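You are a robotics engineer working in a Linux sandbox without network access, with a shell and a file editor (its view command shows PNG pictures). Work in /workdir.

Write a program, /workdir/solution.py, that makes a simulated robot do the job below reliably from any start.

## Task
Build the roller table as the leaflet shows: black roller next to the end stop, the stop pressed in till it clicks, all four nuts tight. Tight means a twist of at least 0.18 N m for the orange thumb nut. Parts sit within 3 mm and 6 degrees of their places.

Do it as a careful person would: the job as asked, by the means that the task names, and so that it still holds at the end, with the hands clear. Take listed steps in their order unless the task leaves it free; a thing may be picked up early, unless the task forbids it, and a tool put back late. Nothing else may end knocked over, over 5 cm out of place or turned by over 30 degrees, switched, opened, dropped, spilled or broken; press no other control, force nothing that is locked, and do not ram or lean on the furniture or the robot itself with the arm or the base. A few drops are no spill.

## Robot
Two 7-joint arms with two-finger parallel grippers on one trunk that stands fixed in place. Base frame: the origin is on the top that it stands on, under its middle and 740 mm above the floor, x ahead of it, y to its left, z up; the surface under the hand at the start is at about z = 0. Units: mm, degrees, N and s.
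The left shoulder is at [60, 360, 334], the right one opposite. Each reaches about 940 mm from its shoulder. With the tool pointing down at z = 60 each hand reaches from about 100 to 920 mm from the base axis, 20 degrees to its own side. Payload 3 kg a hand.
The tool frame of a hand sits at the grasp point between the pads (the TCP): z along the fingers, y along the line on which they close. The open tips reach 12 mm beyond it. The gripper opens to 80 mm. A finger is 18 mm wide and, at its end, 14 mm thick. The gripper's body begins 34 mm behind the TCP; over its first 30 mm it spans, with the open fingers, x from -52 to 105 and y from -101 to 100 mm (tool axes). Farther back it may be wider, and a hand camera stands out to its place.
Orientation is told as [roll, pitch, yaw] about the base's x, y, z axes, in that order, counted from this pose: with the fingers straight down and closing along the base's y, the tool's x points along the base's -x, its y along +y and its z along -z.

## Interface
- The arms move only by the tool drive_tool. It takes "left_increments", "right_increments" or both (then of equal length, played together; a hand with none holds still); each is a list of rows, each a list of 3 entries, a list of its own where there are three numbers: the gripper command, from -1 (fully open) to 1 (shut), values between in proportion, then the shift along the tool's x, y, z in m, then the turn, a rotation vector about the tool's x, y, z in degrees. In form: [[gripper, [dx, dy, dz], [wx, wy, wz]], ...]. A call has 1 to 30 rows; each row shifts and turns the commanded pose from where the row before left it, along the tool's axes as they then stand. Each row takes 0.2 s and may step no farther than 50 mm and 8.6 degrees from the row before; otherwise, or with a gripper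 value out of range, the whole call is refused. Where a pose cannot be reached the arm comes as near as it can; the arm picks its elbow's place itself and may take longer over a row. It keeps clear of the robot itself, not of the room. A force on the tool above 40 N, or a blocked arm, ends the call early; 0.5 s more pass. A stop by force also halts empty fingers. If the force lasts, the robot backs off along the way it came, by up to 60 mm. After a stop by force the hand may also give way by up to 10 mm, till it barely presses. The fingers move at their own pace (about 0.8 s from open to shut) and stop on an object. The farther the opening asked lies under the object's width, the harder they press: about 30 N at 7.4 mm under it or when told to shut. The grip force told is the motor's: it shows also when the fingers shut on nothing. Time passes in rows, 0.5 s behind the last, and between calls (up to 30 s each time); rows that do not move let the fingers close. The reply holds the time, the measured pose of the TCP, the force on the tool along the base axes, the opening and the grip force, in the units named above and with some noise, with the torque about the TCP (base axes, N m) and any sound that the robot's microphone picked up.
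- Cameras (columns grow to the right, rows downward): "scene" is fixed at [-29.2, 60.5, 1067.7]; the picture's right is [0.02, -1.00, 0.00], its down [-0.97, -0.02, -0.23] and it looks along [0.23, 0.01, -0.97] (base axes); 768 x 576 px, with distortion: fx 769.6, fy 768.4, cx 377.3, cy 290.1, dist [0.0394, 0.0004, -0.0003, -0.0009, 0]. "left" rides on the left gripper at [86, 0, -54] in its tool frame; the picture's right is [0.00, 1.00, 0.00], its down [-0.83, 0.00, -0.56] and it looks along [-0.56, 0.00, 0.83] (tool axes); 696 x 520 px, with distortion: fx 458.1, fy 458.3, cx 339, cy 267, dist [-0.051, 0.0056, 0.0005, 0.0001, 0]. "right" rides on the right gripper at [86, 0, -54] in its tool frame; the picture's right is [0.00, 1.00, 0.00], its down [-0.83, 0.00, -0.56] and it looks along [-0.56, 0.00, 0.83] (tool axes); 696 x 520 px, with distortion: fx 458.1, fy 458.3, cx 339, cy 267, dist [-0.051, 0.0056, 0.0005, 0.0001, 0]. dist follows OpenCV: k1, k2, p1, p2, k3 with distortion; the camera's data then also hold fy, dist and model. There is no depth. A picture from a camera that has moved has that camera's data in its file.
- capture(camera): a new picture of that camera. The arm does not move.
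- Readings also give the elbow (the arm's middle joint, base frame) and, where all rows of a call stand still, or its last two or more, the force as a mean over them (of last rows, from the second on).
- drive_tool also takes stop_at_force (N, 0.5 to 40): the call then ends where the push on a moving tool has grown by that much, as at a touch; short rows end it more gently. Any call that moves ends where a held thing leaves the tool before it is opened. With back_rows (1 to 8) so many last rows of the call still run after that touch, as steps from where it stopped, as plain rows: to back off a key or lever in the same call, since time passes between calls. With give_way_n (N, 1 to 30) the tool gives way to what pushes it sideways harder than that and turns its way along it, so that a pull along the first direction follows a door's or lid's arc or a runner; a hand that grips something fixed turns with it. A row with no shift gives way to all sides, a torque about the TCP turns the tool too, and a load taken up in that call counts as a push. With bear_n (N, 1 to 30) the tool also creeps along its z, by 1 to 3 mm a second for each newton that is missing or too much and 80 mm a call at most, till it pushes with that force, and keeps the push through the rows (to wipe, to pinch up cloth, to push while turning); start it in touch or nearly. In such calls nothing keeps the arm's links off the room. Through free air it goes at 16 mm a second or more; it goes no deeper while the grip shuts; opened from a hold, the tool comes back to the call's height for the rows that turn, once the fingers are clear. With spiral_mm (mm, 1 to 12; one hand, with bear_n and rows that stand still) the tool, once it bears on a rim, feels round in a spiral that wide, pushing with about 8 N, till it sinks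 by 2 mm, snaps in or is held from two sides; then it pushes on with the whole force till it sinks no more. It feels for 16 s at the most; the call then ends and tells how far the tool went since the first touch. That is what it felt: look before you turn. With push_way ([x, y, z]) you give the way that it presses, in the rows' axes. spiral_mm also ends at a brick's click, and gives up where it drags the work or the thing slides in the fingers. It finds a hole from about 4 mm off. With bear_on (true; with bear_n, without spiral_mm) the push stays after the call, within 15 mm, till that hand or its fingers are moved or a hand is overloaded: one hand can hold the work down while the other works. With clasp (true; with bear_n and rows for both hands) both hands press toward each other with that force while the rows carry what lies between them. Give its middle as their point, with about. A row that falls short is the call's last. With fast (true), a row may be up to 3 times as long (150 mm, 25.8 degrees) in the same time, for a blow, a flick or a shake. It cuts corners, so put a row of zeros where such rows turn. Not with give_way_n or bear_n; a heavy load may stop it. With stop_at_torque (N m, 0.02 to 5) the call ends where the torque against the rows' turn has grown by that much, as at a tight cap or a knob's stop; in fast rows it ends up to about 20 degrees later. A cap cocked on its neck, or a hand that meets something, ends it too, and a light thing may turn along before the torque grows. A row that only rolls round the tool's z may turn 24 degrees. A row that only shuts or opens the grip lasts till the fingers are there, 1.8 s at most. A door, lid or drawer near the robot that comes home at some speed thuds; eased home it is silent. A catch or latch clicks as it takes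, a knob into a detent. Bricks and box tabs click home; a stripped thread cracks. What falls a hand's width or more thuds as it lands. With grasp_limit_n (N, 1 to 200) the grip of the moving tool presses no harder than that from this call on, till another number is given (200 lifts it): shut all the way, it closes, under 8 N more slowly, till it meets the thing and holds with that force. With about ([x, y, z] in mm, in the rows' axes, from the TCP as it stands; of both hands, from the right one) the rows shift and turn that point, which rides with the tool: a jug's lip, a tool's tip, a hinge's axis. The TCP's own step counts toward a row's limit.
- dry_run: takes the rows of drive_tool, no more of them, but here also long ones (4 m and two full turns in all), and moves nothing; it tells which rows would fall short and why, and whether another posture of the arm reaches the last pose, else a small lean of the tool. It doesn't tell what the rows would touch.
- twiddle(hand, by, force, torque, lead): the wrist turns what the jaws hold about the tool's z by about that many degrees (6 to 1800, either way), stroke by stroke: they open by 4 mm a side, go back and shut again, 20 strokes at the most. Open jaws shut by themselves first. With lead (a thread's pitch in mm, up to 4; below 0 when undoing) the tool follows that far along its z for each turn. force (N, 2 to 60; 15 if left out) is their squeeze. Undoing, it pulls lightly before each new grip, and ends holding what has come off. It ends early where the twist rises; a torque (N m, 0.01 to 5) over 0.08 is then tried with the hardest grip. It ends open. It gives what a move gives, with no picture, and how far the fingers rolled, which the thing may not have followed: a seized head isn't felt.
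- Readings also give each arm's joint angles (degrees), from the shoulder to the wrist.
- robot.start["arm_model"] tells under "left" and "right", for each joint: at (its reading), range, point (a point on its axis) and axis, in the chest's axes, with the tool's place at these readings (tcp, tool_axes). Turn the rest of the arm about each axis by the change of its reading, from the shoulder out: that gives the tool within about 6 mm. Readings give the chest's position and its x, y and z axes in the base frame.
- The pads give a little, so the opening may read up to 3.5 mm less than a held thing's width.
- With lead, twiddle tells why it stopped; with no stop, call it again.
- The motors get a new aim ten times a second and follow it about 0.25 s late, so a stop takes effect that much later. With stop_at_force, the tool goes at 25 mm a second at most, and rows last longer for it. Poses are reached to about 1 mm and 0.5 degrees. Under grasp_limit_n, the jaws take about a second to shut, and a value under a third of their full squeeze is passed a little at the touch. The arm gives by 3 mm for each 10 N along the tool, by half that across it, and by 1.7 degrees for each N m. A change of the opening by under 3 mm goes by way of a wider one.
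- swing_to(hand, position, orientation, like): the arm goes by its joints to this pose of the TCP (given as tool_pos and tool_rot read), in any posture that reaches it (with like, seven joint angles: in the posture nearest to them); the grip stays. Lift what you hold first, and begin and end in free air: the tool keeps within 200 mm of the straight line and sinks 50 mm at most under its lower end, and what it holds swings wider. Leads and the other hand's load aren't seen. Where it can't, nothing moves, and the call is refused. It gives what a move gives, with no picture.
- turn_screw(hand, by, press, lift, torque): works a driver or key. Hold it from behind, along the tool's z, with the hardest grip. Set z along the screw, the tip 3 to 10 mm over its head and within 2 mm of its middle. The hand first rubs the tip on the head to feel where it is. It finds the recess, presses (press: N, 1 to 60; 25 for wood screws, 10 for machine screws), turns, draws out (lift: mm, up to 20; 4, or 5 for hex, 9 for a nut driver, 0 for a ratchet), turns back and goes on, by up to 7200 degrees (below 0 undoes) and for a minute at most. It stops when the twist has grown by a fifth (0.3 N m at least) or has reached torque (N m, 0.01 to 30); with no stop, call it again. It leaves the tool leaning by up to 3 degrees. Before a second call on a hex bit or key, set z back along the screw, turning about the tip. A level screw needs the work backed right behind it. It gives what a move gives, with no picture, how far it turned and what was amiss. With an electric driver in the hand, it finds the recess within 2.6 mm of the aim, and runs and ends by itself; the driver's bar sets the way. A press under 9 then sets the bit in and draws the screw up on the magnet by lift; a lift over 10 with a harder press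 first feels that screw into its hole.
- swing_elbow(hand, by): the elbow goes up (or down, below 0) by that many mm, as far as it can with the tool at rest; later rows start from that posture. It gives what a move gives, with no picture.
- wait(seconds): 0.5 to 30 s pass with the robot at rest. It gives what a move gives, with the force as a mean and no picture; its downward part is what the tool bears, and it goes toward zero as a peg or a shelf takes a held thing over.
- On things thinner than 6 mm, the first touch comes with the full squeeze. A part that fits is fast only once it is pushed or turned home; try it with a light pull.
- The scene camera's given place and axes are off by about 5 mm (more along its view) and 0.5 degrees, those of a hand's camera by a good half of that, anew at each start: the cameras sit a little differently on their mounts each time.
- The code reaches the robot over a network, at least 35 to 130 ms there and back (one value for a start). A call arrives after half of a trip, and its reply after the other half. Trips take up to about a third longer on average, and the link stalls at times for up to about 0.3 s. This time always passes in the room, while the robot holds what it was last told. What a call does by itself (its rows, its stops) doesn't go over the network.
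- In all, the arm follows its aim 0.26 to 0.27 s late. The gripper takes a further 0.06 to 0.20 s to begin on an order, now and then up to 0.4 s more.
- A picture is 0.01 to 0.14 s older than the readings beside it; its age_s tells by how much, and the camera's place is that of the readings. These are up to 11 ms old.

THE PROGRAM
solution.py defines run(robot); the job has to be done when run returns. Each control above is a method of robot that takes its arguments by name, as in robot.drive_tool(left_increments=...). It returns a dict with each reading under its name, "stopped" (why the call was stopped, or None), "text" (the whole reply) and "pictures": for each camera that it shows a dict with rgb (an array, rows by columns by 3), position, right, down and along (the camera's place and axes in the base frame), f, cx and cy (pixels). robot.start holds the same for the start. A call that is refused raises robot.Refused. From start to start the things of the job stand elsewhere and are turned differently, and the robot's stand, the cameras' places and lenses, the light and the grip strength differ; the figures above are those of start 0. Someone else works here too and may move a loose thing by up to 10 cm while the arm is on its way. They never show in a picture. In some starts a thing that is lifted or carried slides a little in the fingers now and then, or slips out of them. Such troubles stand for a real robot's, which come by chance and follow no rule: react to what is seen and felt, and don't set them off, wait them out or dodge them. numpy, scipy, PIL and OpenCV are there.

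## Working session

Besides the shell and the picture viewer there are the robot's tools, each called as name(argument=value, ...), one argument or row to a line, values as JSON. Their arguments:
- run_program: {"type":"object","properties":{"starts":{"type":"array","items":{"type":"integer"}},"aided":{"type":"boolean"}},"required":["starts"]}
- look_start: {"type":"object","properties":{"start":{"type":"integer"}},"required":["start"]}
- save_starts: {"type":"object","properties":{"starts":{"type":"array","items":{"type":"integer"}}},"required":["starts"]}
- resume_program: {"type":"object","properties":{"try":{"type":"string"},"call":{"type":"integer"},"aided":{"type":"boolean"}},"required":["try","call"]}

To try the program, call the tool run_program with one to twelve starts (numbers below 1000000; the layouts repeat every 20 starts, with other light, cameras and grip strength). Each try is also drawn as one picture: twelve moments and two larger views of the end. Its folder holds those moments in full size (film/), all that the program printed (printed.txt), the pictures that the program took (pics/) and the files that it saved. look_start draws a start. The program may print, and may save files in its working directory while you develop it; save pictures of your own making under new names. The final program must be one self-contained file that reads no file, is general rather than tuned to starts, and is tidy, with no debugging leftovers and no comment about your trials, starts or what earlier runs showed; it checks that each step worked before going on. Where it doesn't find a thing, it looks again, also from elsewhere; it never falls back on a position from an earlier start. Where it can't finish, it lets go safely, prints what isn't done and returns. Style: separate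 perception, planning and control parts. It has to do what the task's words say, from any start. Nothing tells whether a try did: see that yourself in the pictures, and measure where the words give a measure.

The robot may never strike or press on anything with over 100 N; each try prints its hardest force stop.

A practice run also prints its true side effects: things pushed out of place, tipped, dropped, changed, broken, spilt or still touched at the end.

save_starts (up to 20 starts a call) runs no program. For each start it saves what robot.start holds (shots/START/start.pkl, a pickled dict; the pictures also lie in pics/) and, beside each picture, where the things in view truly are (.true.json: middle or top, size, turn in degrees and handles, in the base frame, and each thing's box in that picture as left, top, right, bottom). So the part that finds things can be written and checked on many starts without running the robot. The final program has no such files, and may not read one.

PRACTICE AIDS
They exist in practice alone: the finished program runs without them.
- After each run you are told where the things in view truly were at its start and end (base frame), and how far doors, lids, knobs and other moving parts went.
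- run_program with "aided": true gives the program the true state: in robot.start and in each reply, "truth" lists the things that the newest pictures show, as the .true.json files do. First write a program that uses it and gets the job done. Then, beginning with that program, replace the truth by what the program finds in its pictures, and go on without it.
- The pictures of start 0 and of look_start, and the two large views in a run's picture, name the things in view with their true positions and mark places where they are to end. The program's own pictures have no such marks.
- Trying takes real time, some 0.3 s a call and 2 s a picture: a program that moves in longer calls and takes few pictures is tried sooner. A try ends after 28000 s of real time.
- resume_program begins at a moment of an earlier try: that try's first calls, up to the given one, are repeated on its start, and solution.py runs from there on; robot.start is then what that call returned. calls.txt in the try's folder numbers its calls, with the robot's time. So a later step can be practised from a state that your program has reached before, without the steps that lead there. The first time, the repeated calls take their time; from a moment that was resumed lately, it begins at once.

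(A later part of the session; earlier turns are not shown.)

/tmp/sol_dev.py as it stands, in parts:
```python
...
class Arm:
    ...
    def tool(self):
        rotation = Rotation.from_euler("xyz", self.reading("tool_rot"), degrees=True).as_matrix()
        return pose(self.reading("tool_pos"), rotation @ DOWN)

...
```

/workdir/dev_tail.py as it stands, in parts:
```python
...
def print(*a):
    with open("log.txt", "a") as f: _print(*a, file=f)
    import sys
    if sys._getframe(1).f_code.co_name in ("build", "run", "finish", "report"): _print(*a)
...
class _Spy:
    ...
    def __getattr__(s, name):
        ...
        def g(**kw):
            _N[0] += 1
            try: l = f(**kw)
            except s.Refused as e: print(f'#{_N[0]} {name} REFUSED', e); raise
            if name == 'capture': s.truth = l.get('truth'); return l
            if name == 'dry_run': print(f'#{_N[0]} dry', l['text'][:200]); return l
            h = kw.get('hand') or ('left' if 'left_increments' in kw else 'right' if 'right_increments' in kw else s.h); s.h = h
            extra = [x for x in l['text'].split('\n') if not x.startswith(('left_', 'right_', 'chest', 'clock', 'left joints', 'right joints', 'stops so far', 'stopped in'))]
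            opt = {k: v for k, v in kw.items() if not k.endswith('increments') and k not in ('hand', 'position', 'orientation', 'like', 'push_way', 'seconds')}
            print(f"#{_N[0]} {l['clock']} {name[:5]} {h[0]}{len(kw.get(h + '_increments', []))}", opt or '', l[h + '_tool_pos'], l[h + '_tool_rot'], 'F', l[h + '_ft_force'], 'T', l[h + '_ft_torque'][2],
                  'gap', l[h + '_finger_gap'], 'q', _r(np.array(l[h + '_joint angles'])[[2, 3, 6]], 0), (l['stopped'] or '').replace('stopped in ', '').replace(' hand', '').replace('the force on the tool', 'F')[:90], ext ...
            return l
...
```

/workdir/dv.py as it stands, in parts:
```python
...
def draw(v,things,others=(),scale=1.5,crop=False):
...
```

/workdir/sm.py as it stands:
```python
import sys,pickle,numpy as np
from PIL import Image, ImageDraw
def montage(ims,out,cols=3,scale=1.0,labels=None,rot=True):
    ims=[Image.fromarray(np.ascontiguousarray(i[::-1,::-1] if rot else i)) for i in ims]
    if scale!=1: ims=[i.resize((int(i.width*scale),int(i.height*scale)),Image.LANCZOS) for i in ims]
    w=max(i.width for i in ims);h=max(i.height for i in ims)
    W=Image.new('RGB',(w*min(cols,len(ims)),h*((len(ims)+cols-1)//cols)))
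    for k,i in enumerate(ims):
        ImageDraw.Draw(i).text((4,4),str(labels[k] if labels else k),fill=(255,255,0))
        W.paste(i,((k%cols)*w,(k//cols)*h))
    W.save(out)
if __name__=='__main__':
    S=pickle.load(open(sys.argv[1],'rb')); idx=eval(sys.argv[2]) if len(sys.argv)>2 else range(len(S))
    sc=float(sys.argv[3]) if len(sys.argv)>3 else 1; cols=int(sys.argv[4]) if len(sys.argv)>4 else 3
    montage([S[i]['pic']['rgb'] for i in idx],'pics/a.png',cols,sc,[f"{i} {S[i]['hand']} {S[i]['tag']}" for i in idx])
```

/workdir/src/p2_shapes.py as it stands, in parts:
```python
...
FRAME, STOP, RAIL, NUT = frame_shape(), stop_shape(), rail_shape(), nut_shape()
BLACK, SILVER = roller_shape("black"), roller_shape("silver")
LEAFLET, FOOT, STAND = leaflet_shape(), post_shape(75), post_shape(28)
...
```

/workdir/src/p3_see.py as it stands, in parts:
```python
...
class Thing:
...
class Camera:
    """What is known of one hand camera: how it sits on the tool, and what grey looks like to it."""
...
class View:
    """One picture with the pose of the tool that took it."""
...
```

run_program(
  starts=[0,1,2,3,4,5],
)

```text
start 0: the program ran to its end; ended at 540 s after 299 calls; force stops 0; side effects: none; picture: runs/014_start0/film.png
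truly, at the start (base frame, mm): roller table frame middle [297.0, 126.0, 36.0], turned -90.0 degrees; silver roller middle [271.0, 537.0, 21.0], turned -90.0 degrees; silver roller middle [270.0, 473.0, 21.0], turned -90.0 degrees; silver roller middle [270.0, 409.0, 21.0], turned -90.0 degrees; silver roller middle [270.0, 345.0, 21.0], turned -90.0 degrees; silver roller middle [232.0, -79.0, 21.0], turned -90.0 degrees; black brake roller middle [232.0, -139.0, 21.0], turned -90.0 degrees; purple guide rail middle [336.0, 441.0, 14.0], turned -90.0 degrees; purple guide rail middle [330.0, -180.0, 14.0], turned -90.0 degrees; orange thumb nut middle [206.0, -234.0, 16.0], turned -90.0 degrees; orange thumb nut middle [206.0, -289.0, 16.0], turned -90.0 degrees; orange thumb nut middle [262.0, -234.0, 16.0], turned -90.0 degrees; orange thumb nut middle [262.0, -289.0, 16.0], turned -90.0 degrees; pink end stop middle [234.0, -185.0, 33.0], turned -90.0 degrees; leaflet middle [513.0, 252.0, 133.0], turned -93.0 degrees; right parts board of the roller table middle [264.0, -179.0, 8.0], turned -90.0 degrees
truly, at the end (base frame, mm): roller table frame middle [296.0, 123.0, 36.0], turned -91.0 degrees; silver roller middle [296.0, 77.0, 41.0], turned -91.0 degrees; silver roller middle [296.0, 117.0, 41.0], turned -91.0 degrees; silver roller middle [296.0, 156.0, 41.0], turned -91.0 degrees; silver roller middle [298.0, 196.0, 41.0], turned -91.0 degrees; silver roller middle [298.0, 237.0, 41.0], turned -90.0 degrees; black brake roller middle [295.0, 37.0, 41.0], turned -91.0 degrees; purple guide rail middle [340.0, 136.0, 56.0], turned -91.0 degrees; purple guide rail middle [330.0, -179.0, 14.0], turned -91.0 degrees; orange thumb nut middle [206.0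, -235.0, 16.0], turned -90.0 degrees; orange thumb nut middle [206.0, -290.0, 16.0], turned -90.0 degrees; orange thumb nut middle [262.0, -235.0, 16.0], turned -90.0 degrees; orange thumb nut middle [262.0, -290.0, 16.0], turned -90.0 degrees; pink end stop middle [295.0, -5.0, 55.0], turned -91.0 degrees; left parts board of the roller table middle [270.0, 441.0, 8.0], turned -90.0 degrees; green cloth middle [458.0, -706.0, 15.0]
rail: the frame is no longer where it was
rail: the frame is no longer where it was
rail: the frame is no longer where it was
rail: the frame is no longer where it was
rail: the frame is no longer where it was
rail: the frame is no longer where it was
Giving up: the frame is no longer where it was
Not done: rail, nut, nut, nut, nut

start 1: the program ran to its end; ended at 593 s after 316 calls; force stops 0; side effects: none; picture: runs/014_start1/film.png
truly, at the start (base frame, mm): roller table frame middle [283.0, 136.0, 36.0], turned -91.0 degrees; silver roller middle [289.0, 537.0, 21.0], turned -89.0 degrees; silver roller middle [290.0, 473.0, 21.0], turned -89.0 degrees; silver roller middle [291.0, 409.0, 21.0], turned -89.0 degrees; silver roller middle [293.0, 345.0, 21.0], turned -89.0 degrees; silver roller middle [230.0, -76.0, 21.0], turned -90.0 degrees; black brake roller middle [230.0, -136.0, 21.0], turned -90.0 degrees; purple guide rail middle [357.0, 442.0, 14.0], turned -89.0 degrees; purple guide rail middle [329.0, -176.0, 14.0], turned -90.0 degrees; orange thumb nut middle [205.0, -231.0, 16.0], turned -90.0 degrees; orange thumb nut middle [205.0, -286.0, 16.0], turned -90.0 degrees; orange thumb nut middle [261.0, -231.0, 16.0], turned -90.0 degrees; orange thumb nut middle [261.0, -286.0,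 16.0], turned -90.0 degrees; pink end stop middle [233.0, -182.0, 33.0], turned -90.0 degrees; leaflet middle [544.0, 137.0, 133.0], turned -90.0 degrees; right parts board of the roller table middle [263.0, -176.0, 8.0], turned -90.0 degrees
truly, at the end (base frame, mm): roller table frame middle [282.0, 132.0, 36.0], turned -91.0 degrees; silver roller middle [281.0, 86.0, 41.0], turned -91.0 degrees; silver roller middle [283.0, 126.0, 41.0], turned -91.0 degrees; silver roller middle [284.0, 166.0, 41.0], turned -91.0 degrees; silver roller middle [285.0, 205.0, 41.0], turned -91.0 degrees; silver roller middle [284.0, 246.0, 41.0], turned -91.0 degrees; black brake roller middle [280.0, 46.0, 41.0], turned -91.0 degrees; purple guide rail middle [326.0, 144.0, 56.0], turned -92.0 degrees; purple guide rail middle [330.0, -175.0, 14.0], turned -91.0 degrees; orange thumb nut middle [205.0, -231.0, 16.0], turned -90.0 degrees; orange thumb nut middle [205.0, -286.0, 16.0], turned -90.0 degrees; orange thumb nut middle [261.0, -231.0, 16.0], turned -90.0 degrees; orange thumb nut middle [261.0, -286.0, 16.0], turned -90.0 degrees; pink end stop middle [279.0, 4.0, 55.0], turned -91.0 degrees; left parts board of the roller table middle [291.0, 441.0, 8.0], turned -89.0 degrees; green cloth middle [458.0, -706.0, 15.0]
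black roller: the black roller does not go in
silver roller: the silver roller slipped out of the fingers
rail: the frame is no longer where it was
rail: the frame is no longer where it was
rail: the frame is no longer where it was
rail: the frame is no longer where it was
rail: the frame is no longer where it was
rail: the frame is no longer where it was
Giving up: the frame is no longer where it was
Not done: rail, nut, nut, nut, nut

start 2: the program ran to its end; ended at 546 s after 292 calls; force stops 0; side effects: none; picture: runs/014_start2/film.png
truly, at the start (base frame, mm): roller table frame middle [251.0, 135.0, 36.0], turned -83.0 degrees; silver roller middle [257.0, 548.0, 21.0], turned -90.0 degrees; silver roller middle [256.0, 484.0, 21.0], turned -90.0 degrees; silver roller middle [256.0, 420.0, 21.0], turned -90.0 degrees; silver roller middle [256.0, 356.0, 21.0], turned -90.0 degrees; silver roller middle [230.0, -76.0, 21.0], turned -90.0 degrees; black brake roller middle [230.0, -136.0, 21.0], turned -90.0 degrees; purple guide rail middle [322.0, 451.0, 14.0], turned -90.0 degrees; purple guide rail middle [329.0, -176.0, 14.0], turned -90.0 degrees; orange thumb nut middle [205.0, -231.0, 16.0], turned -90.0 degrees; orange thumb nut middle [205.0, -286.0, 16.0], turned -90.0 degrees; orange thumb nut middle [261.0, -231.0, 16.0], turned -90.0 degrees; orange thumb nut middle [261.0, -286.0, 16.0], turned -90.0 degrees; pink end stop middle [233.0, -182.0, 33.0], turned -90.0 degrees; leaflet middle [535.0, 199.0, 133.0], turned -79.0 degrees; left parts board of the roller table middle [256.0, 452.0, 8.0], turned -90.0 degrees
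truly, at the end (base frame, mm): roller table frame middle [253.0, 133.0, 36.0], turned -84.0 degrees; silver roller middle [259.0, 87.0, 41.0], turned -85.0 degrees; silver roller middle [253.0, 127.0, 41.0], turned -84.0 degrees; silver roller middle [251.0, 166.0, 41.0], turned -84.0 degrees; silver roller middle [246.0, 206.0, 41.0], turned -84.0 degrees; silver roller middle [243.0, 246.0, 41.0], turned -84.0 degrees; black brake roller middle [261.0, 47.0, 41.0], turned -85.0 degrees; purple guide rail middle [296.0, 151.0, 56.0], turned 96.0 degrees; purple guide rail middle [372.0, -50.0, 11.0], turned -106.0 degrees; orange thumb nut middle [205.0, -231.0, 16.0], turned -90.0 degrees; orange thumb nut middle [205.0, -286.0, 16.0], turned -90.0 degrees; orange thumb nut middle [261.0, -231.0, 16.0], turned -90.0 degrees; orange thumb nut middle [261.0, -286.0, 16.0], turned -90.0 degrees; pink end stop middle [266.0, 5.0, 55.0], turned -84.0 degrees; left parts board of the roller table middle [256.0, 452.0, 8.0], turned -90.0 degrees; green cloth middle [458.0, -706.0, 15.0]
silver roller: the silver roller slipped out of the fingers
rail: the frame is no longer where it was
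rail: the frame is no longer where it was
rail: the frame is no longer where it was
rail: the rail slipped out of the fingers
rail: the frame is no longer where it was
rail: the frame is no longer where it was
Giving up: the frame is no longer where it was
Not done: rail, nut, nut, nut, nut

start 3: the program ran to its end; ended at 298 s after 170 calls; force stops 0; side effects: outfeed roller4 is still touched; picture: runs/014_start3/film.png
truly, at the start (base frame, mm): roller table frame middle [256.0, 143.0, 36.0], turned -85.0 degrees; silver roller middle [251.0, 552.0, 21.0], turned -88.0 degrees; silver roller middle [254.0, 488.0, 21.0], turned -88.0 degrees; silver roller middle [257.0, 424.0, 21.0], turned -88.0 degrees; silver roller middle [260.0, 360.0, 21.0], turned -88.0 degrees; silver roller middle [230.0, -76.0, 21.0], turned -90.0 degrees; black brake roller middle [230.0, -136.0, 21.0], turned -90.0 degrees; purple guide rail middle [321.0, 459.0, 14.0], turned -88.0 degrees; purple guide rail middle [329.0, -176.0, 14.0], turned -90.0 degrees; orange thumb nut middle [205.0, -231.0, 16.0], turned -90.0 degrees; orange thumb nut middle [205.0, -286.0, 16.0], turned -90.0 degrees; orange thumb nut middle [261.0, -231.0, 16.0], turned -90.0 degrees; orange thumb nut middle [261.0, -286.0, 16.0], turned -90.0 degrees; pink end stop middle [233.0, -182.0, 33.0], turned -90.0 degrees; leaflet middle [497.0, 226.0, 133.0], turned -96.0 degrees; right parts board of the roller table middle [263.0, -176.0, 8.0], turned -90.0 degrees
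truly, at the end (base frame, mm): roller table frame middle [259.0, 140.0, 36.0], turned -87.0 degrees; silver roller middle [262.0, 94.0, 41.0], turned -87.0 degrees; silver roller middle [260.0, 134.0, 41.0], turned -87.0 degrees; silver roller middle [257.0, 174.0, 41.0], turned -87.0 degrees; silver roller middle [256.0, 214.0, 41.0], turned -87.0 degrees; silver roller middle [252.0, 254.0, 52.0], turned -87.0 degrees; black brake roller middle [265.0, 54.0, 41.0], turned -87.0 degrees; purple guide rail middle [321.0, 458.0, 14.0], turned -88.0 degrees; purple guide rail middle [329.0, -176.0, 14.0], turned -90.0 degrees; orange thumb nut middle [205.0, -231.0, 16.0], turned -90.0 degrees; orange thumb nut middle [205.0, -286.0, 16.0], turned -90.0 degrees; orange thumb nut middle [261.0, -231.0, 16.0], turned -90.0 degrees; orange thumb nut middle [261.0, -286.0, 16.0], turned -90.0 degrees; pink end stop middle [266.0, 12.0, 55.0], turned -87.0 degrees; left parts board of the roller table middle [255.0, 455.0, 8.0], turned -88.0 degrees; leaflet middle [497.0, 226.0, 133.0], turned -96.0 degrees
silver roller: the silver roller does not show in its place
silver roller: the right hand was stopped on its way
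silver roller: the right hand has no clear way
silver roller: the right hand has no clear way
silver roller: the right hand has no clear way
silver roller: the right hand has no clear way
silver roller: the right hand has no clear way
Giving up: the right hand has no clear way
Could not draw back: the right hand has no clear way
Not done: silver roller, rail, rail, nut, nut, nut, nut

start 4: the program ran to its end; ended at 539 s after 294 calls; force stops 0; side effects: none; picture: runs/014_start4/film.png
truly, at the start (base frame, mm): roller table frame middle [265.0, 123.0, 36.0], turned -93.0 degrees; silver roller middle [288.0, 544.0, 21.0], turned -100.0 degrees; silver roller middle [278.0, 481.0, 21.0], turned -100.0 degrees; silver roller middle [267.0, 418.0, 21.0], turned -100.0 degrees; silver roller middle [256.0, 355.0, 21.0], turned -100.0 degrees; silver roller middle [246.0, -76.0, 21.0], turned -92.0 degrees; black brake roller middle [244.0, -136.0, 21.0], turned -92.0 degrees; purple guide rail middle [337.0, 438.0, 14.0], turned -100.0 degrees; purple guide rail middle [341.0, -180.0, 14.0], turned -92.0 degrees; orange thumb nut middle [216.0, -230.0, 16.0], turned -92.0 degrees; orange thumb nut middle [214.0, -285.0, 16.0], turned -92.0 degrees; orange thumb nut middle [272.0, -232.0, 16.0], turned -92.0 degrees; orange thumb nut middle [270.0, -287.0, 16.0], turned -92.0 degrees; pink end stop middle [245.0, -182.0, 33.0], turned -92.0 degrees; leaflet middle [505.0, 78.0, 133.0], turned -92.0 degrees; left parts board of the roller table middle [272.0, 450.0, 8.0], turned -100.0 degrees
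truly, at the end (base frame, mm): roller table frame middle [265.0, 119.0, 36.0], turned -93.0 degrees; silver roller middle [262.0, 73.0, 41.0], turned -93.0 degrees; silver roller middle [265.0, 113.0, 41.0], turned -93.0 degrees; silver roller middle [266.0, 153.0, 41.0], turned -93.0 degrees; silver roller middle [269.0, 192.0, 41.0], turned -93.0 degrees; silver roller middle [270.0, 233.0, 41.0], turned 87.0 degrees; black brake roller middle [260.0, 33.0, 41.0], turned -93.0 degrees; purple guide rail middle [309.0, 131.0, 56.0], turned -93.0 degrees; purple guide rail middle [340.0, -181.0, 14.0], turned -93.0 degrees; orange thumb nut middle [216.0, -230.0, 16.0], turned -92.0 degrees; orange thumb nut middle [214.0, -285.0, 16.0], turned -92.0 degrees; orange thumb nut middle [272.0, -232.0, 16.0], turned -92.0 degrees; orange thumb nut middle [270.0, -287.0, 16.0], turned -92.0 degrees; pink end stop middle [258.0, -9.0, 55.0], turned -93.0 degrees; left parts board of the roller table middle [272.0, 450.0, 8.0], turned -100.0 degrees; green cloth middle [458.0, -706.0, 15.0]
silver roller: the silver roller does not go in
rail: the frame is no longer where it was
rail: the frame is no longer where it was
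rail: the frame is no longer where it was
rail: the frame is no longer where it was
rail: the frame is no longer where it was
rail: the frame is no longer where it was
Giving up: the frame is no longer where it was
Not done: rail, nut, nut, nut, nut

start 5: the program ran to its end; ended at 661 s after 378 calls; force stops 1, the hardest at 40 N; side effects: none; picture: runs/014_start5/film.png
truly, at the start (base frame, mm): roller table frame middle [265.0, 136.0, 36.0], turned -86.0 degrees; silver roller middle [282.0, 410.0, 21.0], turned -93.0 degrees; silver roller middle [279.0, 346.0, 21.0], turned -93.0 degrees; silver roller middle [238.0, -76.0, 21.0], turned -88.0 degrees; black brake roller middle [240.0, -136.0, 21.0], turned -88.0 degrees; purple guide rail middle [350.0, 439.0, 14.0], turned -93.0 degrees; purple guide rail middle [341.0, -172.0, 14.0], turned -88.0 degrees; orange thumb nut middle [219.0, -232.0, 16.0], turned -88.0 degrees; orange thumb nut middle [222.0, -287.0, 16.0], turned -88.0 degrees; orange thumb nut middle [275.0, -229.0, 16.0], turned -88.0 degrees; orange thumb nut middle [277.0, -284.0, 16.0], turned -88.0 degrees; pink end stop middle [245.0, -182.0, 33.0], turned -88.0 degrees; leaflet middle [522.0, 118.0, 133.0], turned -94.0 degrees; right parts board of the roller table middle [275.0, -174.0, 8.0], turned -88.0 degrees
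truly, at the end (base frame, mm): roller table frame middle [264.0, 132.0, 36.0], turned -86.0 degrees; silver roller middle [267.0, 86.0, 41.0], turned -86.0 degrees; silver roller middle [264.0, 126.0, 41.0], turned -86.0 degrees; silver roller middle [262.0, 166.0, 41.0], turned -86.0 degrees; silver roller middle [259.0, 205.0, 41.0], turned -86.0 degrees; silver roller middle [258.0, 246.0, 41.0], turned -86.0 degrees; black brake roller middle [270.0, 46.0, 41.0], turned -86.0 degrees; purple guide rail middle [308.0, 148.0, 56.0], turned -86.0 degrees; purple guide rail middle [316.0, -156.0, 14.0], turned -88.0 degrees; orange thumb nut middle [219.0, -233.0, 16.0], turned -87.0 degrees; orange thumb nut middle [221.0, -288.0, 16.0], turned -87.0 degrees; orange thumb nut middle [275.0, -231.0, 16.0], turned -87.0 degrees; orange thumb nut middle [277.0, -286.0, 16.0], turned -87.0 degrees; pink end stop middle [272.0, 4.0, 55.0], turned -87.0 degrees; left parts board of the roller table middle [284.0, 442.0, 8.0], turned -93.0 degrees; green cloth middle [458.0, -706.0, 15.0]
black roller: the black roller does not go in
black roller: the right hand was stopped on its way
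black roller: the right hand was stopped on its way
black roller: the black roller slipped out of the fingers
silver roller: the silver roller does not go in
rail: the right hand was stopped on its way
rail: the frame is no longer where it was
rail: the rail is no longer where it was
rail: the frame is no longer where it was
rail: the frame is no longer where it was
rail: the frame is no longer where it was
Giving up: the frame is no longer where it was
Not done: rail, nut, nut, nut, nut
```

```bash
cd /workdir && cat > lg.sh <<'EOF'
#!/bin/bash
# lg.sh run from_call to_call
awk -v a=$2 -v b=$3 '/^#[0-9]+/{n=substr($1,2)+0} n>=a && n<=b' runs/$1/log.txt | sed -e "s/, /,/g; s/{'stop_at_force': \([0-9]*\)}/f\1/; s/ drive / /; s/\.0\([],]\)/\1/g; s/changed by//; s/find_in_hand/hand/; s/track_frame frame/frame/; s/ roller//; s/ (left)//; s/ (right)//" | cut -c1-${4:-200}
EOF
chmod +x lg.sh; grep -n "^==\|^[a-z]" runs/014_start0/log.txt | head -30 | tr '\n' ' '; echo; ./lg.sh 014_start0 128 150
```

```text
30:== build_in end stop 39:== insert 64:== build_in black roller 73:== insert 135:== build_in silver roller 146:== insert 161:== build_in silver roller 170:== insert 185:== build_in silver roller 194:== insert 220:== build_in silver roller 229:== insert 244:== build_in silver roller 255:== insert 281:== build_in rail 292:== insert 328:== build_in rail 338:== insert 343:rail: the frame is no longer where it was 344:== recover 345:== put_down 358:== build_in rail 367:== insert 373:rail: the frame is no longer where it was 374:== recover 375:== put_down 388:== build_in rail 397:== insert 403:rail: the frame is no longer where it was 404:== recover 
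#128 222.0 l2  [318.4,158.6,68.3] [-0.2,24.9,-0.6] F [0.5,-1,0.2] T -0.02 gap 24.0 q [13,154,17]  
#129 224.4 l12 f5 [318.9,157.8,57.2] [-0.1,24.9,-0.6] F [0.8,0.9,0.2] T 0.0 gap 24.0 q [13,154,17] row 9: F  as much as was asked; the commanded pose now lies on the row's  
   height 5.02
   height 5.02
#130 226.0 l5  [318.6,157.2,73.8] [-0.1,25,-0.5] F [0.4,-1.5,-0.6] T 0.02 gap 24.0 q [13,154,17]  
#131 227.5 l4  [318.7,156.9,74.2] [-0.1,25.5,-0.5] F [0.1,0,-0.8] T 0.02 gap 24.0 q [13,154,17]  
#132 look
   fit hand silver [0.08,-0.03,0.72,-0,-0.81,-0] 0.84 70
   fit hand silver [-0.06,0.03,0,-0,-0,-0] 0.74 70
   fit frame [0.07,0,-0,-0,-0,-0] 0.78 181
#133 228.6 l2  [318.1,157.1,69.5] [0,25.1,-0.5] F [-0.1,-0.7,-0.6] T 0.0 gap 24.0 q [13,154,17]  
#134 229.6 l2  [319,157.4,68.5] [0,25.1,-0.5] F [-0.8,0.3,-0.2] T 0.0 gap 24.0 q [13,154,17]  
#135 232.6 l12 f5 [318.4,157.8,50.8] [0,25.1,-0.5] F [-0.5,0.1,1.5] T 0.03 gap 24.0 q [13,153,17] row 12: F  as much as was asked; the commanded pose now lies on the row's 
   height -1.31
#136 234.0 l1  [318.3,157.8,50.7] [0,25.1,-0.5] F [0.6,-0.8,0.4] T 0.01 gap 26.9 q [13,153,17]  
#137 235.4 l4  [335.1,157.3,87.5] [0,25.1,-0.5] F [0.1,-0.4,-0.1] T 0.01 gap 26.9 q [12,152,17]  
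#138 look
   fit frame [0.95,-0.04,0,-0,0,-0.08] 0.89 335
   fit check_seat silver [-0.94,0.43,0,-0,-0,0] 0.94 108
== build_in silver
#139 dry every row is in reach
   plan (0,'left',7.3,[270,344,21],[1.1,0,11],[0,25,0],[-60,0,41],16) 34
#140 239.5 l10  [292.3,343.7,77.4] [0.1,25,0.1] F [0,0,0.3] T 0.03 gap 41.7 q [-1,169,2]  
#141 look
   fit refit silver [-0.05,0.17,0,-0,-0,-0.01] 0.77 114
#142 242.7 l12 f6 [271.3,344.5,32] [0.1,25,0.1] F [0.4,0.4,-0.2] T -0.04 gap 41.7 q [-1,170,0]  
#143 244.4 l1  [271.3,344.6,32] [0.1,25,0.1] F [-0.6,0.2,0.4] T -0.01 gap 23.7 q [-1,170,0]  
#144 245.6 l3  [270.9,343.8,43.5] [0.1,25,0.1] F [0.5,-0.4,-0.4] T -0.03 gap 23.7 q [-1,171,1]  
== insert
#145 248.3 l10  [298.5,199.6,74.1] [-17.3,23.8,-8] F [-0.1,-0.2,-1.1] T -0.02 gap 23.7 q [7,162,-14]  
#146 look
   fit hand silver [0,0.17,-0.13,-0,3.85,-0] 0.8 74
   fit hand silver [-0.12,0.23,0,-0,0,-0] 0.77 66
   fit frame [0.08,0.12,0,-0,-0,-0.01] 0.9 155
#147 249.4 l2  [298.5,199.9,70.2] [-17.3,23.9,-8] F [-0.6,-0.8,0.7] T -0.02 gap 23.7 q [7,162,-15]  
#148 250.4 l2  [298.4,199.9,68.3] [-17.4,24.3,-8.1] F [0.6,0.1,-0.5] T -0.04 gap 23.7 q [7,162,-15]  
#149 253.4 l12 f5 [299.1,199.9,51.4] [-17.4,24.3,-8.1] F [-0.9,0.2,0.5] T -0.01 gap 23.7 q [7,161,-17] row 12: F  as much as was asked; the commanded pose now lies on the row's 
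   height -1.02
#150 254.8 l1  [298.2,199.8,51.5] [-17.9,24.2,-8.3] F [0.2,-1.1,0] T 0.02 gap 27.1 q [8,161,-18]  
```

```bash
cd /workdir && grep -B3 -m3 "black roller: \|silver roller: " runs/014_start1/log.txt | cut -c1-100 | grep "^#"; ./lg.sh 014_start1 42 100 170
```

```text
#90 153.4 drive r2  [283.2, 51.6, 73.8] [12.3, -10.3, 176.2] F [-0.6, -0.3, -0.6] T 0.01 gap 23.7 q 
#118 215.4 drive l11 {'stop_at_force': 6} [288.6, 537.6, 30.8] [-0.2, 14.9, 1.4] F [0.3, 0.4, -0.2] 
#119 216.6 drive l1  [288.6, 537.5, 30.7] [-0.2, 14.9, 1.4] F [0.0, 0.4, -0.2] T -0.01 gap 24.0 q [-
#120 217.8 drive l3  [289.4, 537.3, 42.6] [-0.2, 14.9, 1.4] F [0.0, 0.1, 1.0] T -0.01 gap 18.4 q [-2
#42 look
   fit hand end stop [0.02,-0.06,-0.31,0,0.17,0] 0.92 52
   fit hand end stop [-0.06,-0.06,0,0,0,0] 0.92 52
   fit frame [-0.1,-0.21,0,-0,-0,0.05] 0.84 138
#43 90.0 r2  [279.8,7.8,94.1] [-0.1,25,-1.2] F [-0.6,-0.4,-0.1] T 0.0 gap 11.4 q [19,140,35]  ['head pan,tilt: [9.6,65.5]']
#44 91.0 r2  [280,7.7,92.7] [-0.1,25,-1.3] F [0.5,-0.6,-0.3] T 0.01 gap 11.4 q [19,140,35]  ['head pan,tilt: [9.6,65.5]']
#45 94.5 r17 f20 [280,7.8,75.3] [0.3,25.1,-1.6] F [0,-0.3,1.2] T -0.02 gap 11.4 q [19,140,35] row 14: F  as much as was asked; the commanded pose now lies on the row' ['h
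   height 0.2
#46 95.5 r1  [280,7.8,75.3] [0.3,25.1,-1.6] F [1.1,-0.1,-0.4] T 0.02 gap 25.7 q [19,140,35]  ['head pan,tilt: [9.6,65.5]']
#47 96.9 r4  [296.4,6.6,111.1] [0.4,25.1,-1.6] F [-0.4,0.1,-0.5] T 0.0 gap 25.7 q [18,139,35]  ['head pan,tilt: [9.6,65.5]']
#48 look
   fit frame [0.17,0.23,0,-0,-0,0.05] 0.88 207
   fit check_seat end stop [-0.08,-0.11,-0,0,0,-0] 0.88 56
== build_in black
#49 dry every row is in reach
   plan (0,'right',3.6,[230,-136,20],[-0.8,0,9.7],[0,-10,0],[100,0,41],12) 88
#50 106.3 r27  [240.2,-136.5,79.4] [-0.1,-10.2,-179.6] F [-0.8,0.2,0] T -0.02 gap 41.6 q [20,170,-153]  ['head pan,tilt: [9.6,65.5]']
#51 look
   fit refit black [0.96,0.05,0,-0,-0,0.02] 0.86 126
#52 109.4 r12 f6 [230,-136.3,30.8] [-0.1,-10.2,-179.7] F [-1.4,0.2,-0.1] T 0.03 gap 41.6 q [22,169,-156]  ['head pan,tilt: [9.6,65.5]']
#53 110.6 r1  [230.1,-136.2,30.9] [-0.1,-10.2,-179.7] F [-0.2,0.9,0.9] T 0.02 gap 23.7 q [22,169,-156]  ['head pan,tilt: [9.6,65.5]']
#54 112.0 r4  [230.1,-136.3,42.6] [-0.1,-10.2,-179.7] F [-0.2,0.8,-0.4] T 0.01 gap 23.7 q [22,170,-156]  ['head pan,tilt: [9.6,65.5]']
== insert
#55 115.4 r13  [281.5,52.2,73.3] [12.5,-9.9,176.4] F [0.3,-0.5,0.3] T 0.02 gap 23.7 q [23,132,-111]  ['head pan,tilt: [9.6,65.5]']
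#56 look
   fit hand black [-0.3,0.18,0.69,-0,-0.33,-0] 0.62 85
   fit hand black [0.61,0.03,0,-0,0,-0] 0.53 85
   fit frame [0.45,0.03,-0,-0,0,-0.03] 0.76 157
#57 116.5 r2  [281.6,52.3,69.4] [12.5,-9.9,176.4] F [0.4,-0.4,-1] T 0.01 gap 23.7 q [23,132,-111]  ['head pan,tilt: [9.6,65.5]']
#58 117.6 r2  [281.8,52.2,67.7] [12.5,-9.9,176.4] F [0.4,0.5,-1] T -0.01 gap 23.7 q [23,132,-111]  ['head pan,tilt: [9.6,65.5]']
#59 119.2 r12 f5 [281.9,52.2,63.6] [12,-10,176] F [-0.8,-0.4,1.4] T -0.01 gap 23.7 q [23,132,-111] row 5: F  as much as was asked; the commanded pose now lies on the row'
   height 12.13
   height 12.13
#60 120.4 r3  [282.3,51.6,73.5] [12,-10,176] F [-0.2,0.9,-0.1] T 0.0 gap 23.7 q [23,132,-111]  ['head pan,tilt: [9.6,65.5]']
#61 121.8 r4  [282.4,50.7,74.1] [12,-10,176.5] F [0,0.5,-0.8] T -0.03 gap 23.7 q [23,132,-112]  ['head pan,tilt: [9.6,65.5]']
#62 look
   fit hand black [-0.95,0.18,0.93,0,-0.17,-0] 0.73 82
   fit hand black [0.86,0.08,0,-0,0,-0] 0.56 85
   fit frame [-0.18,-0.39,0,0,-0,0.07] 0.75 157
#63 123.1 r2  [281.9,51.7,69] [12.4,-10,176.5] F [-1.2,0.4,-0.8] T -0.01 gap 23.6 q [23,132,-111]  ['head pan,tilt: [9.6,65.5]']
#64 124.2 r2  [281.8,52,67.8] [12.5,-10,176.5] F [-0.2,0,-0.2] T -0.01 gap 23.6 q [23,132,-111]  ['head pan,tilt: [9.6,65.5]']
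#65 125.8 r12 f5 [282,51.9,63.1] [12,-10,176.6] F [-0.6,-0.6,1.1] T -0.01 gap 23.6 q [23,132,-111] row 5: F  as much as was asked; the commanded pose now lies on the row'
   height 11.64
   height 11.64
#66 127.3 r4  [282.3,52,73.6] [12,-10.1,176.6] F [0,-0.5,-1.1] T -0.02 gap 23.7 q [24,132,-112]  ['head pan,tilt: [9.6,65.5]']
#67 128.8 r4  [282.2,52,73.3] [12.5,-10,176.5] F [-1.4,-0.7,0.2] T 0.03 gap 23.7 q [23,132,-111]  ['head pan,tilt: [9.6,65.5]']
#68 look
   fit hand black [0.16,0.04,0.24,-0,-0.68,-0] 0.66 87
   fit hand black [-0.04,0.03,0,-0,-0,-0] 0.54 85
   fit frame [-0.03,0.02,0,0,-0,0.05] 0.77 156
#69 129.9 r2  [282,52.2,69.8] [12.5,-10,176.5] F [-1,-0.1,0.3] T 0.0 gap 23.7 q [23,132,-111]  ['head pan,tilt: [9.6,65.5]']
#70 130.9 r2  [282,50.6,66.9] [12,-10.1,176.6] F [-0.8,0.7,-1.2] T 0.05 gap 23.7 q [23,132,-111]  ['head pan,tilt: [9.6,65.5]']
#71 132.6 r12 f5 [282,52,62.9] [11.9,-10,176.6] F [0.1,-0.7,0.6] T -0.02 gap 23.7 q [23,132,-111] row 5: F  as much as was asked; the commanded pose now lies on the row's
   height 11.45
   height 11.45
#72 134.1 r4  [282.1,51.7,73.9] [11.9,-10,176.6] F [-0.4,1.2,-0.2] T -0.01 gap 23.7 q [24,132,-112]  ['head pan,tilt: [9.6,65.5]']
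#73 135.5 r4  [282,51.8,73.5] [12.4,-9.9,176.5] F [-0.6,-0.1,-0.6] T 0.02 gap 23.7 q [24,132,-111]  ['head pan,tilt: [9.6,65.5]']
#74 look
   fit hand black [-1.08,0.1,0.93,-0,0.24,-0] 0.64 84
   fit hand black [1.07,0.01,0,-0,-0,-0] 0.56 85
   fit frame [-0.05,0.14,0,-0,0,-0.06] 0.72 156
#75 136.7 r2  [281.9,51.8,68.8] [12.4,-9.9,176.5] F [-0.3,-0.5,0.5] T -0.04 gap 23.7 q [23,132,-111]  ['head pan,tilt: [9.6,65.5]']
#76 137.7 r2  [282,51.8,66.7] [12.4,-9.9,176.5] F [0.5,-1.3,-0.7] T 0.0 gap 23.7 q [23,132,-111]  ['head pan,tilt: [9.6,65.5]']
#77 139.4 r12 f5 [282,51.8,63] [12.4,-9.9,176.5] F [-1,-0.4,0.5] T -0.01 gap 23.7 q [23,132,-110] row 5: F  as much as was asked; the commanded pose now lies on the row's
   height 11.57
   height 11.57
#78 140.8 r4  [282,52.4,73.6] [12.4,-9.9,176.5] F [0.5,0,0.1] T 0.0 gap 23.7 q [24,132,-111]  ['head pan,tilt: [9.6,65.5]']
#79 142.2 r4  [282.9,52.6,73.3] [11.9,-10.1,176.1] F [0.7,0.8,-0.6] T -0.05 gap 23.7 q [24,132,-111]  ['head pan,tilt: [9.6,65.5]']
#80 look
   fit hand black [-0.02,-0.01,0.26,-0,-0.54,-0] 0.62 86
   fit hand black [-0.01,-0.02,-0,0,-0,-0] 0.62 85
   fit frame [-0.12,-0.12,-0,-0,0,0.02] 0.77 158
#81 143.4 r2  [281.6,52.3,69.8] [12,-10.1,176.1] F [-0.2,0.8,-0.4] T 0.02 gap 23.7 q [24,132,-111]  ['head pan,tilt: [9.6,65.5]']
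#82 144.4 r2  [281.9,52.4,67.6] [11.9,-10.1,176.6] F [0.1,1.1,-1.4] T -0.03 gap 23.7 q [24,132,-111]  ['head pan,tilt: [9.6,65.5]']
#83 146.0 r12 f5 [281.8,52.2,63] [12.4,-9.9,176.5] F [0.1,0,0.3] T 0.02 gap 23.7 q [23,132,-110] row 5: F  as much as was asked; the commanded pose now lies on the row's 
   height 11.56
   height 11.56
#84 147.4 r4  [282.2,51.7,73.2] [12.4,-10,176.5] F [1,0.5,-1] T 0.04 gap 23.7 q [24,132,-111]  ['head pan,tilt: [9.6,65.5]']
#85 148.9 r4  [282.1,51.8,73.2] [12.4,-10,176.5] F [-0.1,0.3,-0.8] T -0.02 gap 23.7 q [24,132,-111]  ['head pan,tilt: [9.6,65.5]']
#86 look
   fit hand black [0.06,0.01,0.26,0,-0.56,-0] 0.67 87
   fit hand black [-0.01,-0,-0,0,-0,-0] 0.62 85
   fit frame [0.08,0.16,-0,-0,0,-0.02] 0.79 156
#87 150.1 r2  [281.9,51.6,70] [11.9,-10.1,176.6] F [0.1,-1.1,0.3] T 0.0 gap 23.7 q [24,132,-111]  ['head pan,tilt: [9.6,65.5]']
#88 151.1 r2  [281.9,51.9,69.5] [11.9,-9.5,176.5] F [-1.2,-1.8,5.5] T -0.1 gap 23.7 q [24,132,-110]  ['head pan,tilt: [9.6,65.5]']
#89 152.3 r13 f5 [282.3,52.4,69.1] [12.2,-9.8,176.2] F [-0.8,0.4,-0.7] T 0.02 gap 23.7 q [24,132,-110] row 3: F  as much as was asked; the commanded pose now lies on the 
   height 17.65
   height 17.65
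#90 153.4 r2  [283.2,51.6,73.8] [12.3,-10.3,176.2] F [-0.6,-0.3,-0.6] T 0.01 gap 23.7 q [24,132,-111]  ['head pan,tilt: [9.6,65.5]']
black: the black roller does not go in
== recover
== put_down
#91 156.9 r14  [230.2,-135.5,55.6] [0.1,-10.6,-179.6] F [0,-0.7,-0.7] T -0.04 gap 23.7 q [25,170,-154]  ['head pan,tilt: [9.6,65.5]']
#92 look
   fit hand black [-2.38,0.15,1.79,-0,4.32,-0] 0.48 92
#93 158.0 r2  [229.7,-135.8,35.7] [0.3,-14.6,179.9] F [0,0.1,0.1] T -0.01 gap 23.7 q [24,167,-157]  ['head pan,tilt: [9.6,65.5]']
#94 159.8 r13 f3 [229,-136,31.2] [0.3,-14.6,179.9] F [-0.5,0,0] T 0.03 gap 23.7 q [24,167,-157] row 6: F  as much as was asked; the commanded pose now lies on the row's [
#95 161.1 r1  [229,-136,31.2] [0.3,-14.6,179.9] F [0.8,-0.6,-0.6] T -0.03 gap 42.0 q [24,167,-157]  ['head pan,tilt: [9.6,65.5]']
#96 162.5 r4  [238.8,-135.8,69.9] [0.3,-14.6,179.8] F [-1,0.5,0.1] T -0.01 gap 42.0 q [24,168,-156]  ['head pan,tilt: [9.6,65.5]']
#97 168.6 r27  [350.8,-171.6,339.5] [0.6,34.1,0.5] F [-1.2,-0.3,0.1] T 0.0 gap 80.0 q [18,133,17]  ['head pan,tilt: [9.6,65.5]']
#98 look
   fit frame [0.41,0.52,0,0,-0,0.05] 0.9 295
   fit check_seat black [1.92,-0.76,-0,0,-0,0] 0.26 66
   scene fra:284,149,0/-91 lea:448,138,0/-91 rai:357,443,14/91 sil:293,345,21/1 sil:291,409,21/1 sil:290,473,21/1 sil:289,537,21/1 rai:330,-176,14/90 nut:206,-231,18/0 nu
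== build_in black
#99 dry every row is in reach
   plan (0,'right',3.7,[229,-137,21],[-0.8,0,9.7],[0,-10,0],[100,0,41],12) 82
#100 179.8 r26  [238.2,-136.9,79.1] [-0.3,-10.3,-179.7] F [0.5,-0.9,-0.3] T 0.01 gap 41.7 q [20,171,-154]  ['head pan,tilt: [9.6,65.5]']
```

```bash
cd /workdir && sed -i "s/'left joints', /'head pan', 'left joints', /; s/\.replace('the force on the tool', 'F')\[:90\]/.replace('the force on the tool changed by as much as was asked', 'touch').split(';')[0][:90]/" dev_tail.py && cat > sm2.py <<'EOF'
import sys,re
for d in sys.argv[1:]:
    print('#####',d); line=''; n=0; first=False
    for l in open(f'runs/{d}/log.txt'):
        l=l.rstrip()
        m=re.match(r'#(\d+)',l)
        if m: n=m.group(1)
        if l.startswith('== build_in') or l.startswith('== tighten') or l.startswith('== recover'):
            print(line); line=f'{n} '+l[3:].replace('build_in ','').replace(' roller','')[:8]; last=None
        elif l.startswith('   plan') and 'None' not in l:
            t=eval(l[8:l.rindex(')')+1]); line+=f' {t[1][0].upper()} t{t[5][1]:.0f} x{t[4][0]:.0f} l{t[7]}'
        elif l.startswith('== insert'): first=True
        elif l.startswith('   fit find_in_hand') and first:
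            v=eval(l[l.index('['):l.index(']')+1]); line+=f' hand({v[0]:.1f},{v[1]:.1f},{v[2]:.1f},{v[4]:.0f}|{l.split()[-2]})'; first=False
        elif l.startswith('   height'):
            if l!=last: line+=f' h{float(l.split()[1]):.1f}'
            last=l
        elif l.startswith('   fit track_frame') and 'recover' not in line:
            v=eval(l[l.index('['):l.index(']')+1]); s=float(l.split()[-2]); c=int(l.split()[-1])
            if max(map(abs,v))>1 or s<.6 or c<60: line+=f' fr({v[0]:.1f},{v[1]:.1f},{v[5]:.1f}|{s},{c})'
        elif l.startswith('   straddle'): line+=l[2:]
        elif re.match('[a-zA-Z]',l): line+=f' !{n} '+l.split(': ')[-1].replace('the ','')
    print(line)
EOF
python sm2.py 014_start{0,1,2,3,4,5} | grep -v "^$" | grep -v "recover$" | awk '!/frame is no longer/ || c[f]++<1; /#####/{f=$2}' | cut -c1-220
```

```text
##### 014_start0
28 end stop R t30 x1 l0 hand(0.9,0.4,-3.5,0|0.94) h-3.6 h-3.3
48 black R t-10 x-1 l12 hand(0.4,0.2,0.0,-0|0.65) h18.8 h14.2 h17.1 h17.5 h1.1
88 silver L t15 x1 l8 hand(-0.4,0.1,0.4,3|0.76) h-1.1
104 silver L t20 x1 l0 hand(-0.8,0.1,0.2,3|0.8) h-0.9
118 silver L t25 x23 l0 hand(-0.6,0.4,0.7,-2|0.82) h5.0 h-1.3
138 silver L t25 x1 l16 hand(0.0,0.2,-0.1,4|0.8) h-1.0
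152 silver R t0 x0 l16 hand(-0.8,0.3,1.0,0|0.52) h11.6 h-1.1
174 rail L t20 x-2 l0 hand(-0.0,-0.1,-0.8,1|0.88) h3.4 h2.6 h0.7
202 rail R t0 x40 l0 hand(-0.0,0.5,0.1,-1|0.76) fr(-0.8,-0.1,0.0|1.0,8) !211 frame is no longer where it was
##### 014_start1
28 end stop R t25 x1 l0 hand(0.9,0.1,-0.7,0|1.0) h0.1 h0.2
48 black R t-10 x-1 l12 hand(-0.3,0.2,0.7,-0|0.62) h12.1 h11.6 h11.4 h11.6 h11.6 h17.6 !90 black roller does not go in
98 black R t-10 x-1 l12 hand(0.7,0.1,-1.5,-1|0.6) h0.9
112 silver L t15 x1 l8 !120 silver roller slipped out of fingers
124 silver L t15 x1 l8 hand(-1.3,-0.0,0.7,3|0.8) h4.0 h-1.0
144 silver L t15 x1 l0 hand(-0.4,0.2,0.3,3|0.65) h-1.1 fr(1.3,-0.4,0.0|0.82,228)
158 silver L t20 x1 l0 hand(0.2,0.2,0.9,3|0.84) h-1.3 fr(1.4,-0.4,-0.1|0.84,244)
172 silver L t15 x23 l0 hand(-1.5,0.0,1.2,0|0.79) h-1.0 fr(1.6,-0.2,-0.1|0.88,252)
186 silver R t15 x1 l16 hand(-0.4,0.1,0.8,3|0.75) h-0.8
202 rail L t-10 x-5 l0 hand(-0.0,0.2,-0.6,0|0.75) h-0.1
218 rail R t0 x40 l0 hand(0.0,0.4,-0.1,1|0.73) fr(-0.2,-0.3,-0.0|1.0,9) !228 frame is no longer where it was
##### 014_start2
28 end stop R t25 x1 l0 hand(0.5,0.1,-0.8,0|1.0) h0.1
42 black R t-10 x-1 l12 hand(0.1,-0.1,1.0,0|0.68) h10.9 h17.7 h17.0 h16.7 h17.5 h1.0
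86 silver L t15 x1 l8 hand(-0.0,0.0,-1.3,3|0.74) h0.2
102 silver L t20 x1 l0 !109 silver roller slipped out of fingers
111 silver L t15 x1 l0 hand(0.4,0.1,0.4,3|0.78) h11.4 h-1.0
131 silver L t25 x23 l0 hand(-0.2,0.1,-1.3,-6|0.58) h0.5 fr(1.4,-0.0,-0.1|0.86,364)
147 silver L t30 x23 l0 hand(0.0,-0.1,0.5,0|0.84) h4.6 h-1.4 fr(0.6,2.3,-0.8|0.83,259)
167 silver R t0 x22 l12 hand(0.0,-0.0,-1.6,-4|0.8) h-0.2
184 rail L t20 x-2 l0 hand(0.2,0.0,0.2,-0|0.96) h1.2
201 rail R t0 x40 l0 hand(-0.0,0.3,-0.4,2|0.74) fr(-0.0,-0.1,0.1|1.0,9) !211 frame is no longer where it was
252 rail R t0 x40 l0 !259 rail slipped out of fingers
##### 014_start3
29 end stop R t30 x1 l0 hand(0.8,-0.1,-1.5,0|0.88) h-1.7 h-1.6
49 black R t-10 x-1 l12 hand(-0.1,-0.1,0.5,-0|0.56) h12.2 h-0.5
69 silver L t15 x1 l8 hand(-1.6,-0.3,0.2,3|0.7) h-1.0 fr(1.1,0.2,-0.1|0.86,212)
85 silver L t20 x1 l0 hand(-0.9,-0.2,0.5,3|0.88) h-1.2
99 silver L t25 x23 l0 hand(-0.3,-0.2,1.1,-0|0.93) h-1.2 fr(1.5,-0.1,-0.1|0.81,343)
113 silver L t30 x23 l0 hand(0.4,0.0,2.1,-3|0.86) h2.3 h2.3 h2.1 h2.1 h2.0 fr(-0.4,3.1,0.2|0.29,265) !151 silver roller does not show in its place
155 silver R t15 x11 l8 hand(-1.6,-0.2,2.0,-3|0.66) h3.2 !170 right hand was stopped on its way
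170 recover !170 right hand has no clear way
170 recover !170 right hand has no clear way
170 recover !170 right hand has no clear way
170 recover !170 right hand has no clear way
170 recover !170 right hand has no clear way !170 right hand has no clear way !170 right hand has no clear way !170 silver roller, rail, rail, nut, nut, nut, nut
##### 014_start4
28 end stop R t25 x1 l0 hand(1.5,-0.2,-1.4,-0|1.0) h-0.0
42 black R t-10 x-1 l12 hand(-0.8,0.0,0.7,-0|0.72) h-0.8
56 silver L t15 x1 l8 hand(1.1,0.0,-1.8,-0|0.69) h-3.0 h-2.8 h-3.0 h-2.8 h-2.8 h-2.7 !100 silver roller does not go in
108 silver L t15 x1 l8 hand(0.5,-0.2,1.0,0|0.75) h-1.5
122 silver L t20 x1 l0 hand(0.3,-0.3,0.6,3|0.83) h-1.2 fr(1.2,-0.5,0.1|0.9,233)
136 silver L t25 x23 l0 hand(-0.7,-0.4,0.6,0|0.89) h-0.9 fr(1.3,0.1,-0.1|0.85,347)
150 silver L t30 x1 l12 hand(-0.6,-0.3,0.4,2|0.89) h-1.1 fr(1.2,-0.0,-0.0|0.88,220)
164 silver L t35 x18 l16 hand(0.2,-1.0,1.9,-2|0.72) h1.3
183 rail L t15 x-3 l0 hand(0.2,-0.0,1.1,-1|0.84) h1.2
197 rail R t0 x-4 l0 hand(0.1,0.1,0.2,-0|0.98) fr(0.0,-0.3,0.0|1.0,2) !206 frame is no longer where it was
##### 014_start5
28 end stop R t25 x1 l0 hand(0.7,-0.1,-0.5,0|0.96) h-0.0 h-0.1
54 black R t-10 x-1 l12 hand(-1.0,0.0,1.1,-0|0.77) h18.2 h13.3 h16.8 h17.0 h17.2 h17.4 !96 black roller does not go in
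96 recover !99 right hand was stopped on its way
99 recover !100 right hand was stopped on its way
109 black R t-10 x-1 l12 !115 black roller slipped out of fingers
120 black R t-10 x-1 l12 hand(-0.7,-0.0,-3.0,2|0.72) h13.6 h-0.1
140 silver L t15 x1 l8 hand(0.2,0.1,2.7,2|0.81) h0.5
156 silver L t15 x1 l0 hand(0.0,0.0,1.9,3|0.81) h10.8 h-2.0 h5.1 h-2.1 h-2.0 !198 silver roller does not go in
206 silver L t15 x1 l0 hand(-0.0,0.1,0.1,3|0.82) h-0.7
220 silver L t20 x1 l0 hand(0.9,-0.0,-1.4,4|0.7) h-2.0 h4.3 h1.0 fr(1.5,-0.3,0.1|0.85,246)
246 silver L t20 x23 l0 hand(0.8,0.1,0.9,1|0.85) h2.9 h-0.8
266 silver R t0 x17 l16 hand(-1.3,-0.3,0.2,2|0.68) h-0.8
282 rail L t15 x-3 l0 hand(0.2,0.0,-0.5,0|1.0) h0.1
298 rail R t0 x-4 l0 !303 right hand was stopped on its way
308 rail R t0 x-4 l0 hand(0.7,-0.1,0.3,-0|0.88) fr(-0.0,0.1,0.0|1.0,3) !316 frame is no longer where it was
324 rail R t0 x-4 l0 !327 rail is no longer where it was
```

```bash
cd /workdir && cat >> dv.py <<'EOF'
import json,os
from PIL import Image
SH={s.name:s for s in (FRAME,STOP,RAIL,NUT,BLACK,SILVER,LEAFLET)}; SH['post']=FOOT
def metas(run): return pickle.load(open(f'/workdir/runs/{run}/meta.pkl','rb'))
def rview(run,m):
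    if isinstance(m,int): m=[x for x in metas(run) if x['n']>=m][0]
    f=f"/workdir/runs/{run}/pics/{m['n']:03d}_{m['side']}"
    pic=json.load(open(f+'.json')); pic['rgb']=np.array(Image.open(f+'.png').convert('RGB'))
    c=Camera(); c.mount=m['mount']; c.grey=m['grey']; v=View(pic,c,m['tool'],m['gap']); v.m=m; v.rgb=pic['rgb']
    v.things=[Thing(SH[n],p) for n,p in m['things'] if n!='post']; v.frame=next((t for t in v.things if t.shape is FRAME),None)
    v.load=m['load'] and Thing(SH[m['load'][0]],m['load'][1]); v.carried=v.load and Thing(v.load.shape,v.tool@v.load.place)
    return v
def save(ims,path,cols=2):
    h=max(i.shape[0] for i in ims); w=max(i.shape[1] for i in ims); rows=-(-len(ims)//cols); o=np.zeros((rows*h,cols*w,3),np.uint8)
    for k,i in enumerate(ims): o[k//cols*h:k//cols*h+i.shape[0],k%cols*w:k%cols*w+i.shape[1]]=i
    Image.fromarray(o).save(path)
EOF
cat > /tmp/c2.py <<'EOF'
from dv import *
ims=[]
for run,n in (('014_start1',56),('014_start0',211),('014_start4',62),('014_start0',34)):
    v=rview(run,[m for m in metas(run) if m['n']>=n and m['load']][0]); print(v.m['n'])
    ims.append(draw(v,[v.carried,v.frame],[v.carried]+v.things,1.0))
save(ims,'/tmp/a.png')
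EOF
ls runs/014_start0/pics | head -5; python /tmp/c2.py
```

```text
000_left.json
000_left.png
000_right.json
000_right.png
000_scene.jsonTraceback (most recent call last):
  File "/tmp/c2.py", line 4, in <module>
    v=rview(run,[m for m in metas(run) if m['n']>=n and m['load']][0]); print(v.m['n'])
  File "/workdir/dv.py", line 30, in rview
    pic=json.load(open(f+'.json')); pic['rgb']=np.array(Image.open(f+'.png').convert('RGB'))
                  ~~~~^^^^^^^^^^^
FileNotFoundError: [Errno 2] No such file or directory: '/workdir/runs/014_start1/pics/056_right.json'
```

View /tmp/a.png

```text
The path /tmp/a.png does not exist. Please provide a valid path.
```

```bash
cd /workdir && ls runs/014_start1/pics | grep png | tr '\n' ' '; python -c "
from dv import *
print([m['n'] for m in metas('014_start1')])"; head -12 runs/014_start1/calls.txt | cut -c1-120; ls runs/014_start1
```

```text
000_left.png 000_right.png 000_scene.png 006_left.png 009_left.png 012_left.png 014_left.png 017_left.png 019_left.png 023_right.png 026_right.png 029_right.png 031_right.png 034_right.png 036_right.png 040_right.png 047_right.png 054_right.png 062_right.png 066_right.png 072_right.png 079_right.png 086_right.png 093_right.png 100_right.png 107_right.png 114_right.png 121_right.png 125_right.png 130_right.png 137_right.png 143_left.png 151_left.png 155_left.png 160_left.png 167_left.png 173_left.png 177_left.png 183_left.png 189_left.png 192_left.png 198_left.png 204_left.png 208_left.png 213_left.png 220_left.png 225_right.png 231_right.png 237_right.png 243_left.png 248_left.png 255_left.png 260_right.png 266_right.png 268_right.png 274_right.png 278_right.png 283_right.png 285_right.png 292_right.png 295_right.png 300_right.png 303_right.png 309_right.png 312_right.png 318_right.png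 320_right.png 327_right.png 330_right.png 336_right.png 338_right.png 344_right.png 347_right.png 353_right.png 355_right.png [5, 7, 9, 11, 13, 15, 18, 20, 22, 24, 26, 28, 31, 36, 42, 48, 51, 56, 62, 68, 74, 80, 86, 92, 98, 101, 106, 112, 117, 124, 127, 132, 138, 144, 147, 152, 158, 161, 166, 172, 175, 180, 186, 191, 196, 202, 207, 212, 218, 223, 228, 230, 236, 239, 244, 246, 252, 255, 260, 262, 268, 271, 276, 278, 285, 288, 293, 295, 301, 304, 309, 311]
1 1.0 s drive_tool
2 2.0 s drive_tool
3 5.5 s drive_tool
4 8.7 s drive_tool
5 8.8 s capture
6 12.0 s drive_tool
7 12.1 s capture
8 20.7 s drive_tool
9 20.8 s capture
10 23.2 s drive_tool
11 23.3 s capture
12 28.2 s drive_tool
calls.txt
film
film.png
log.txt
meta.pkl
pics
printed.txt
solution.py
```

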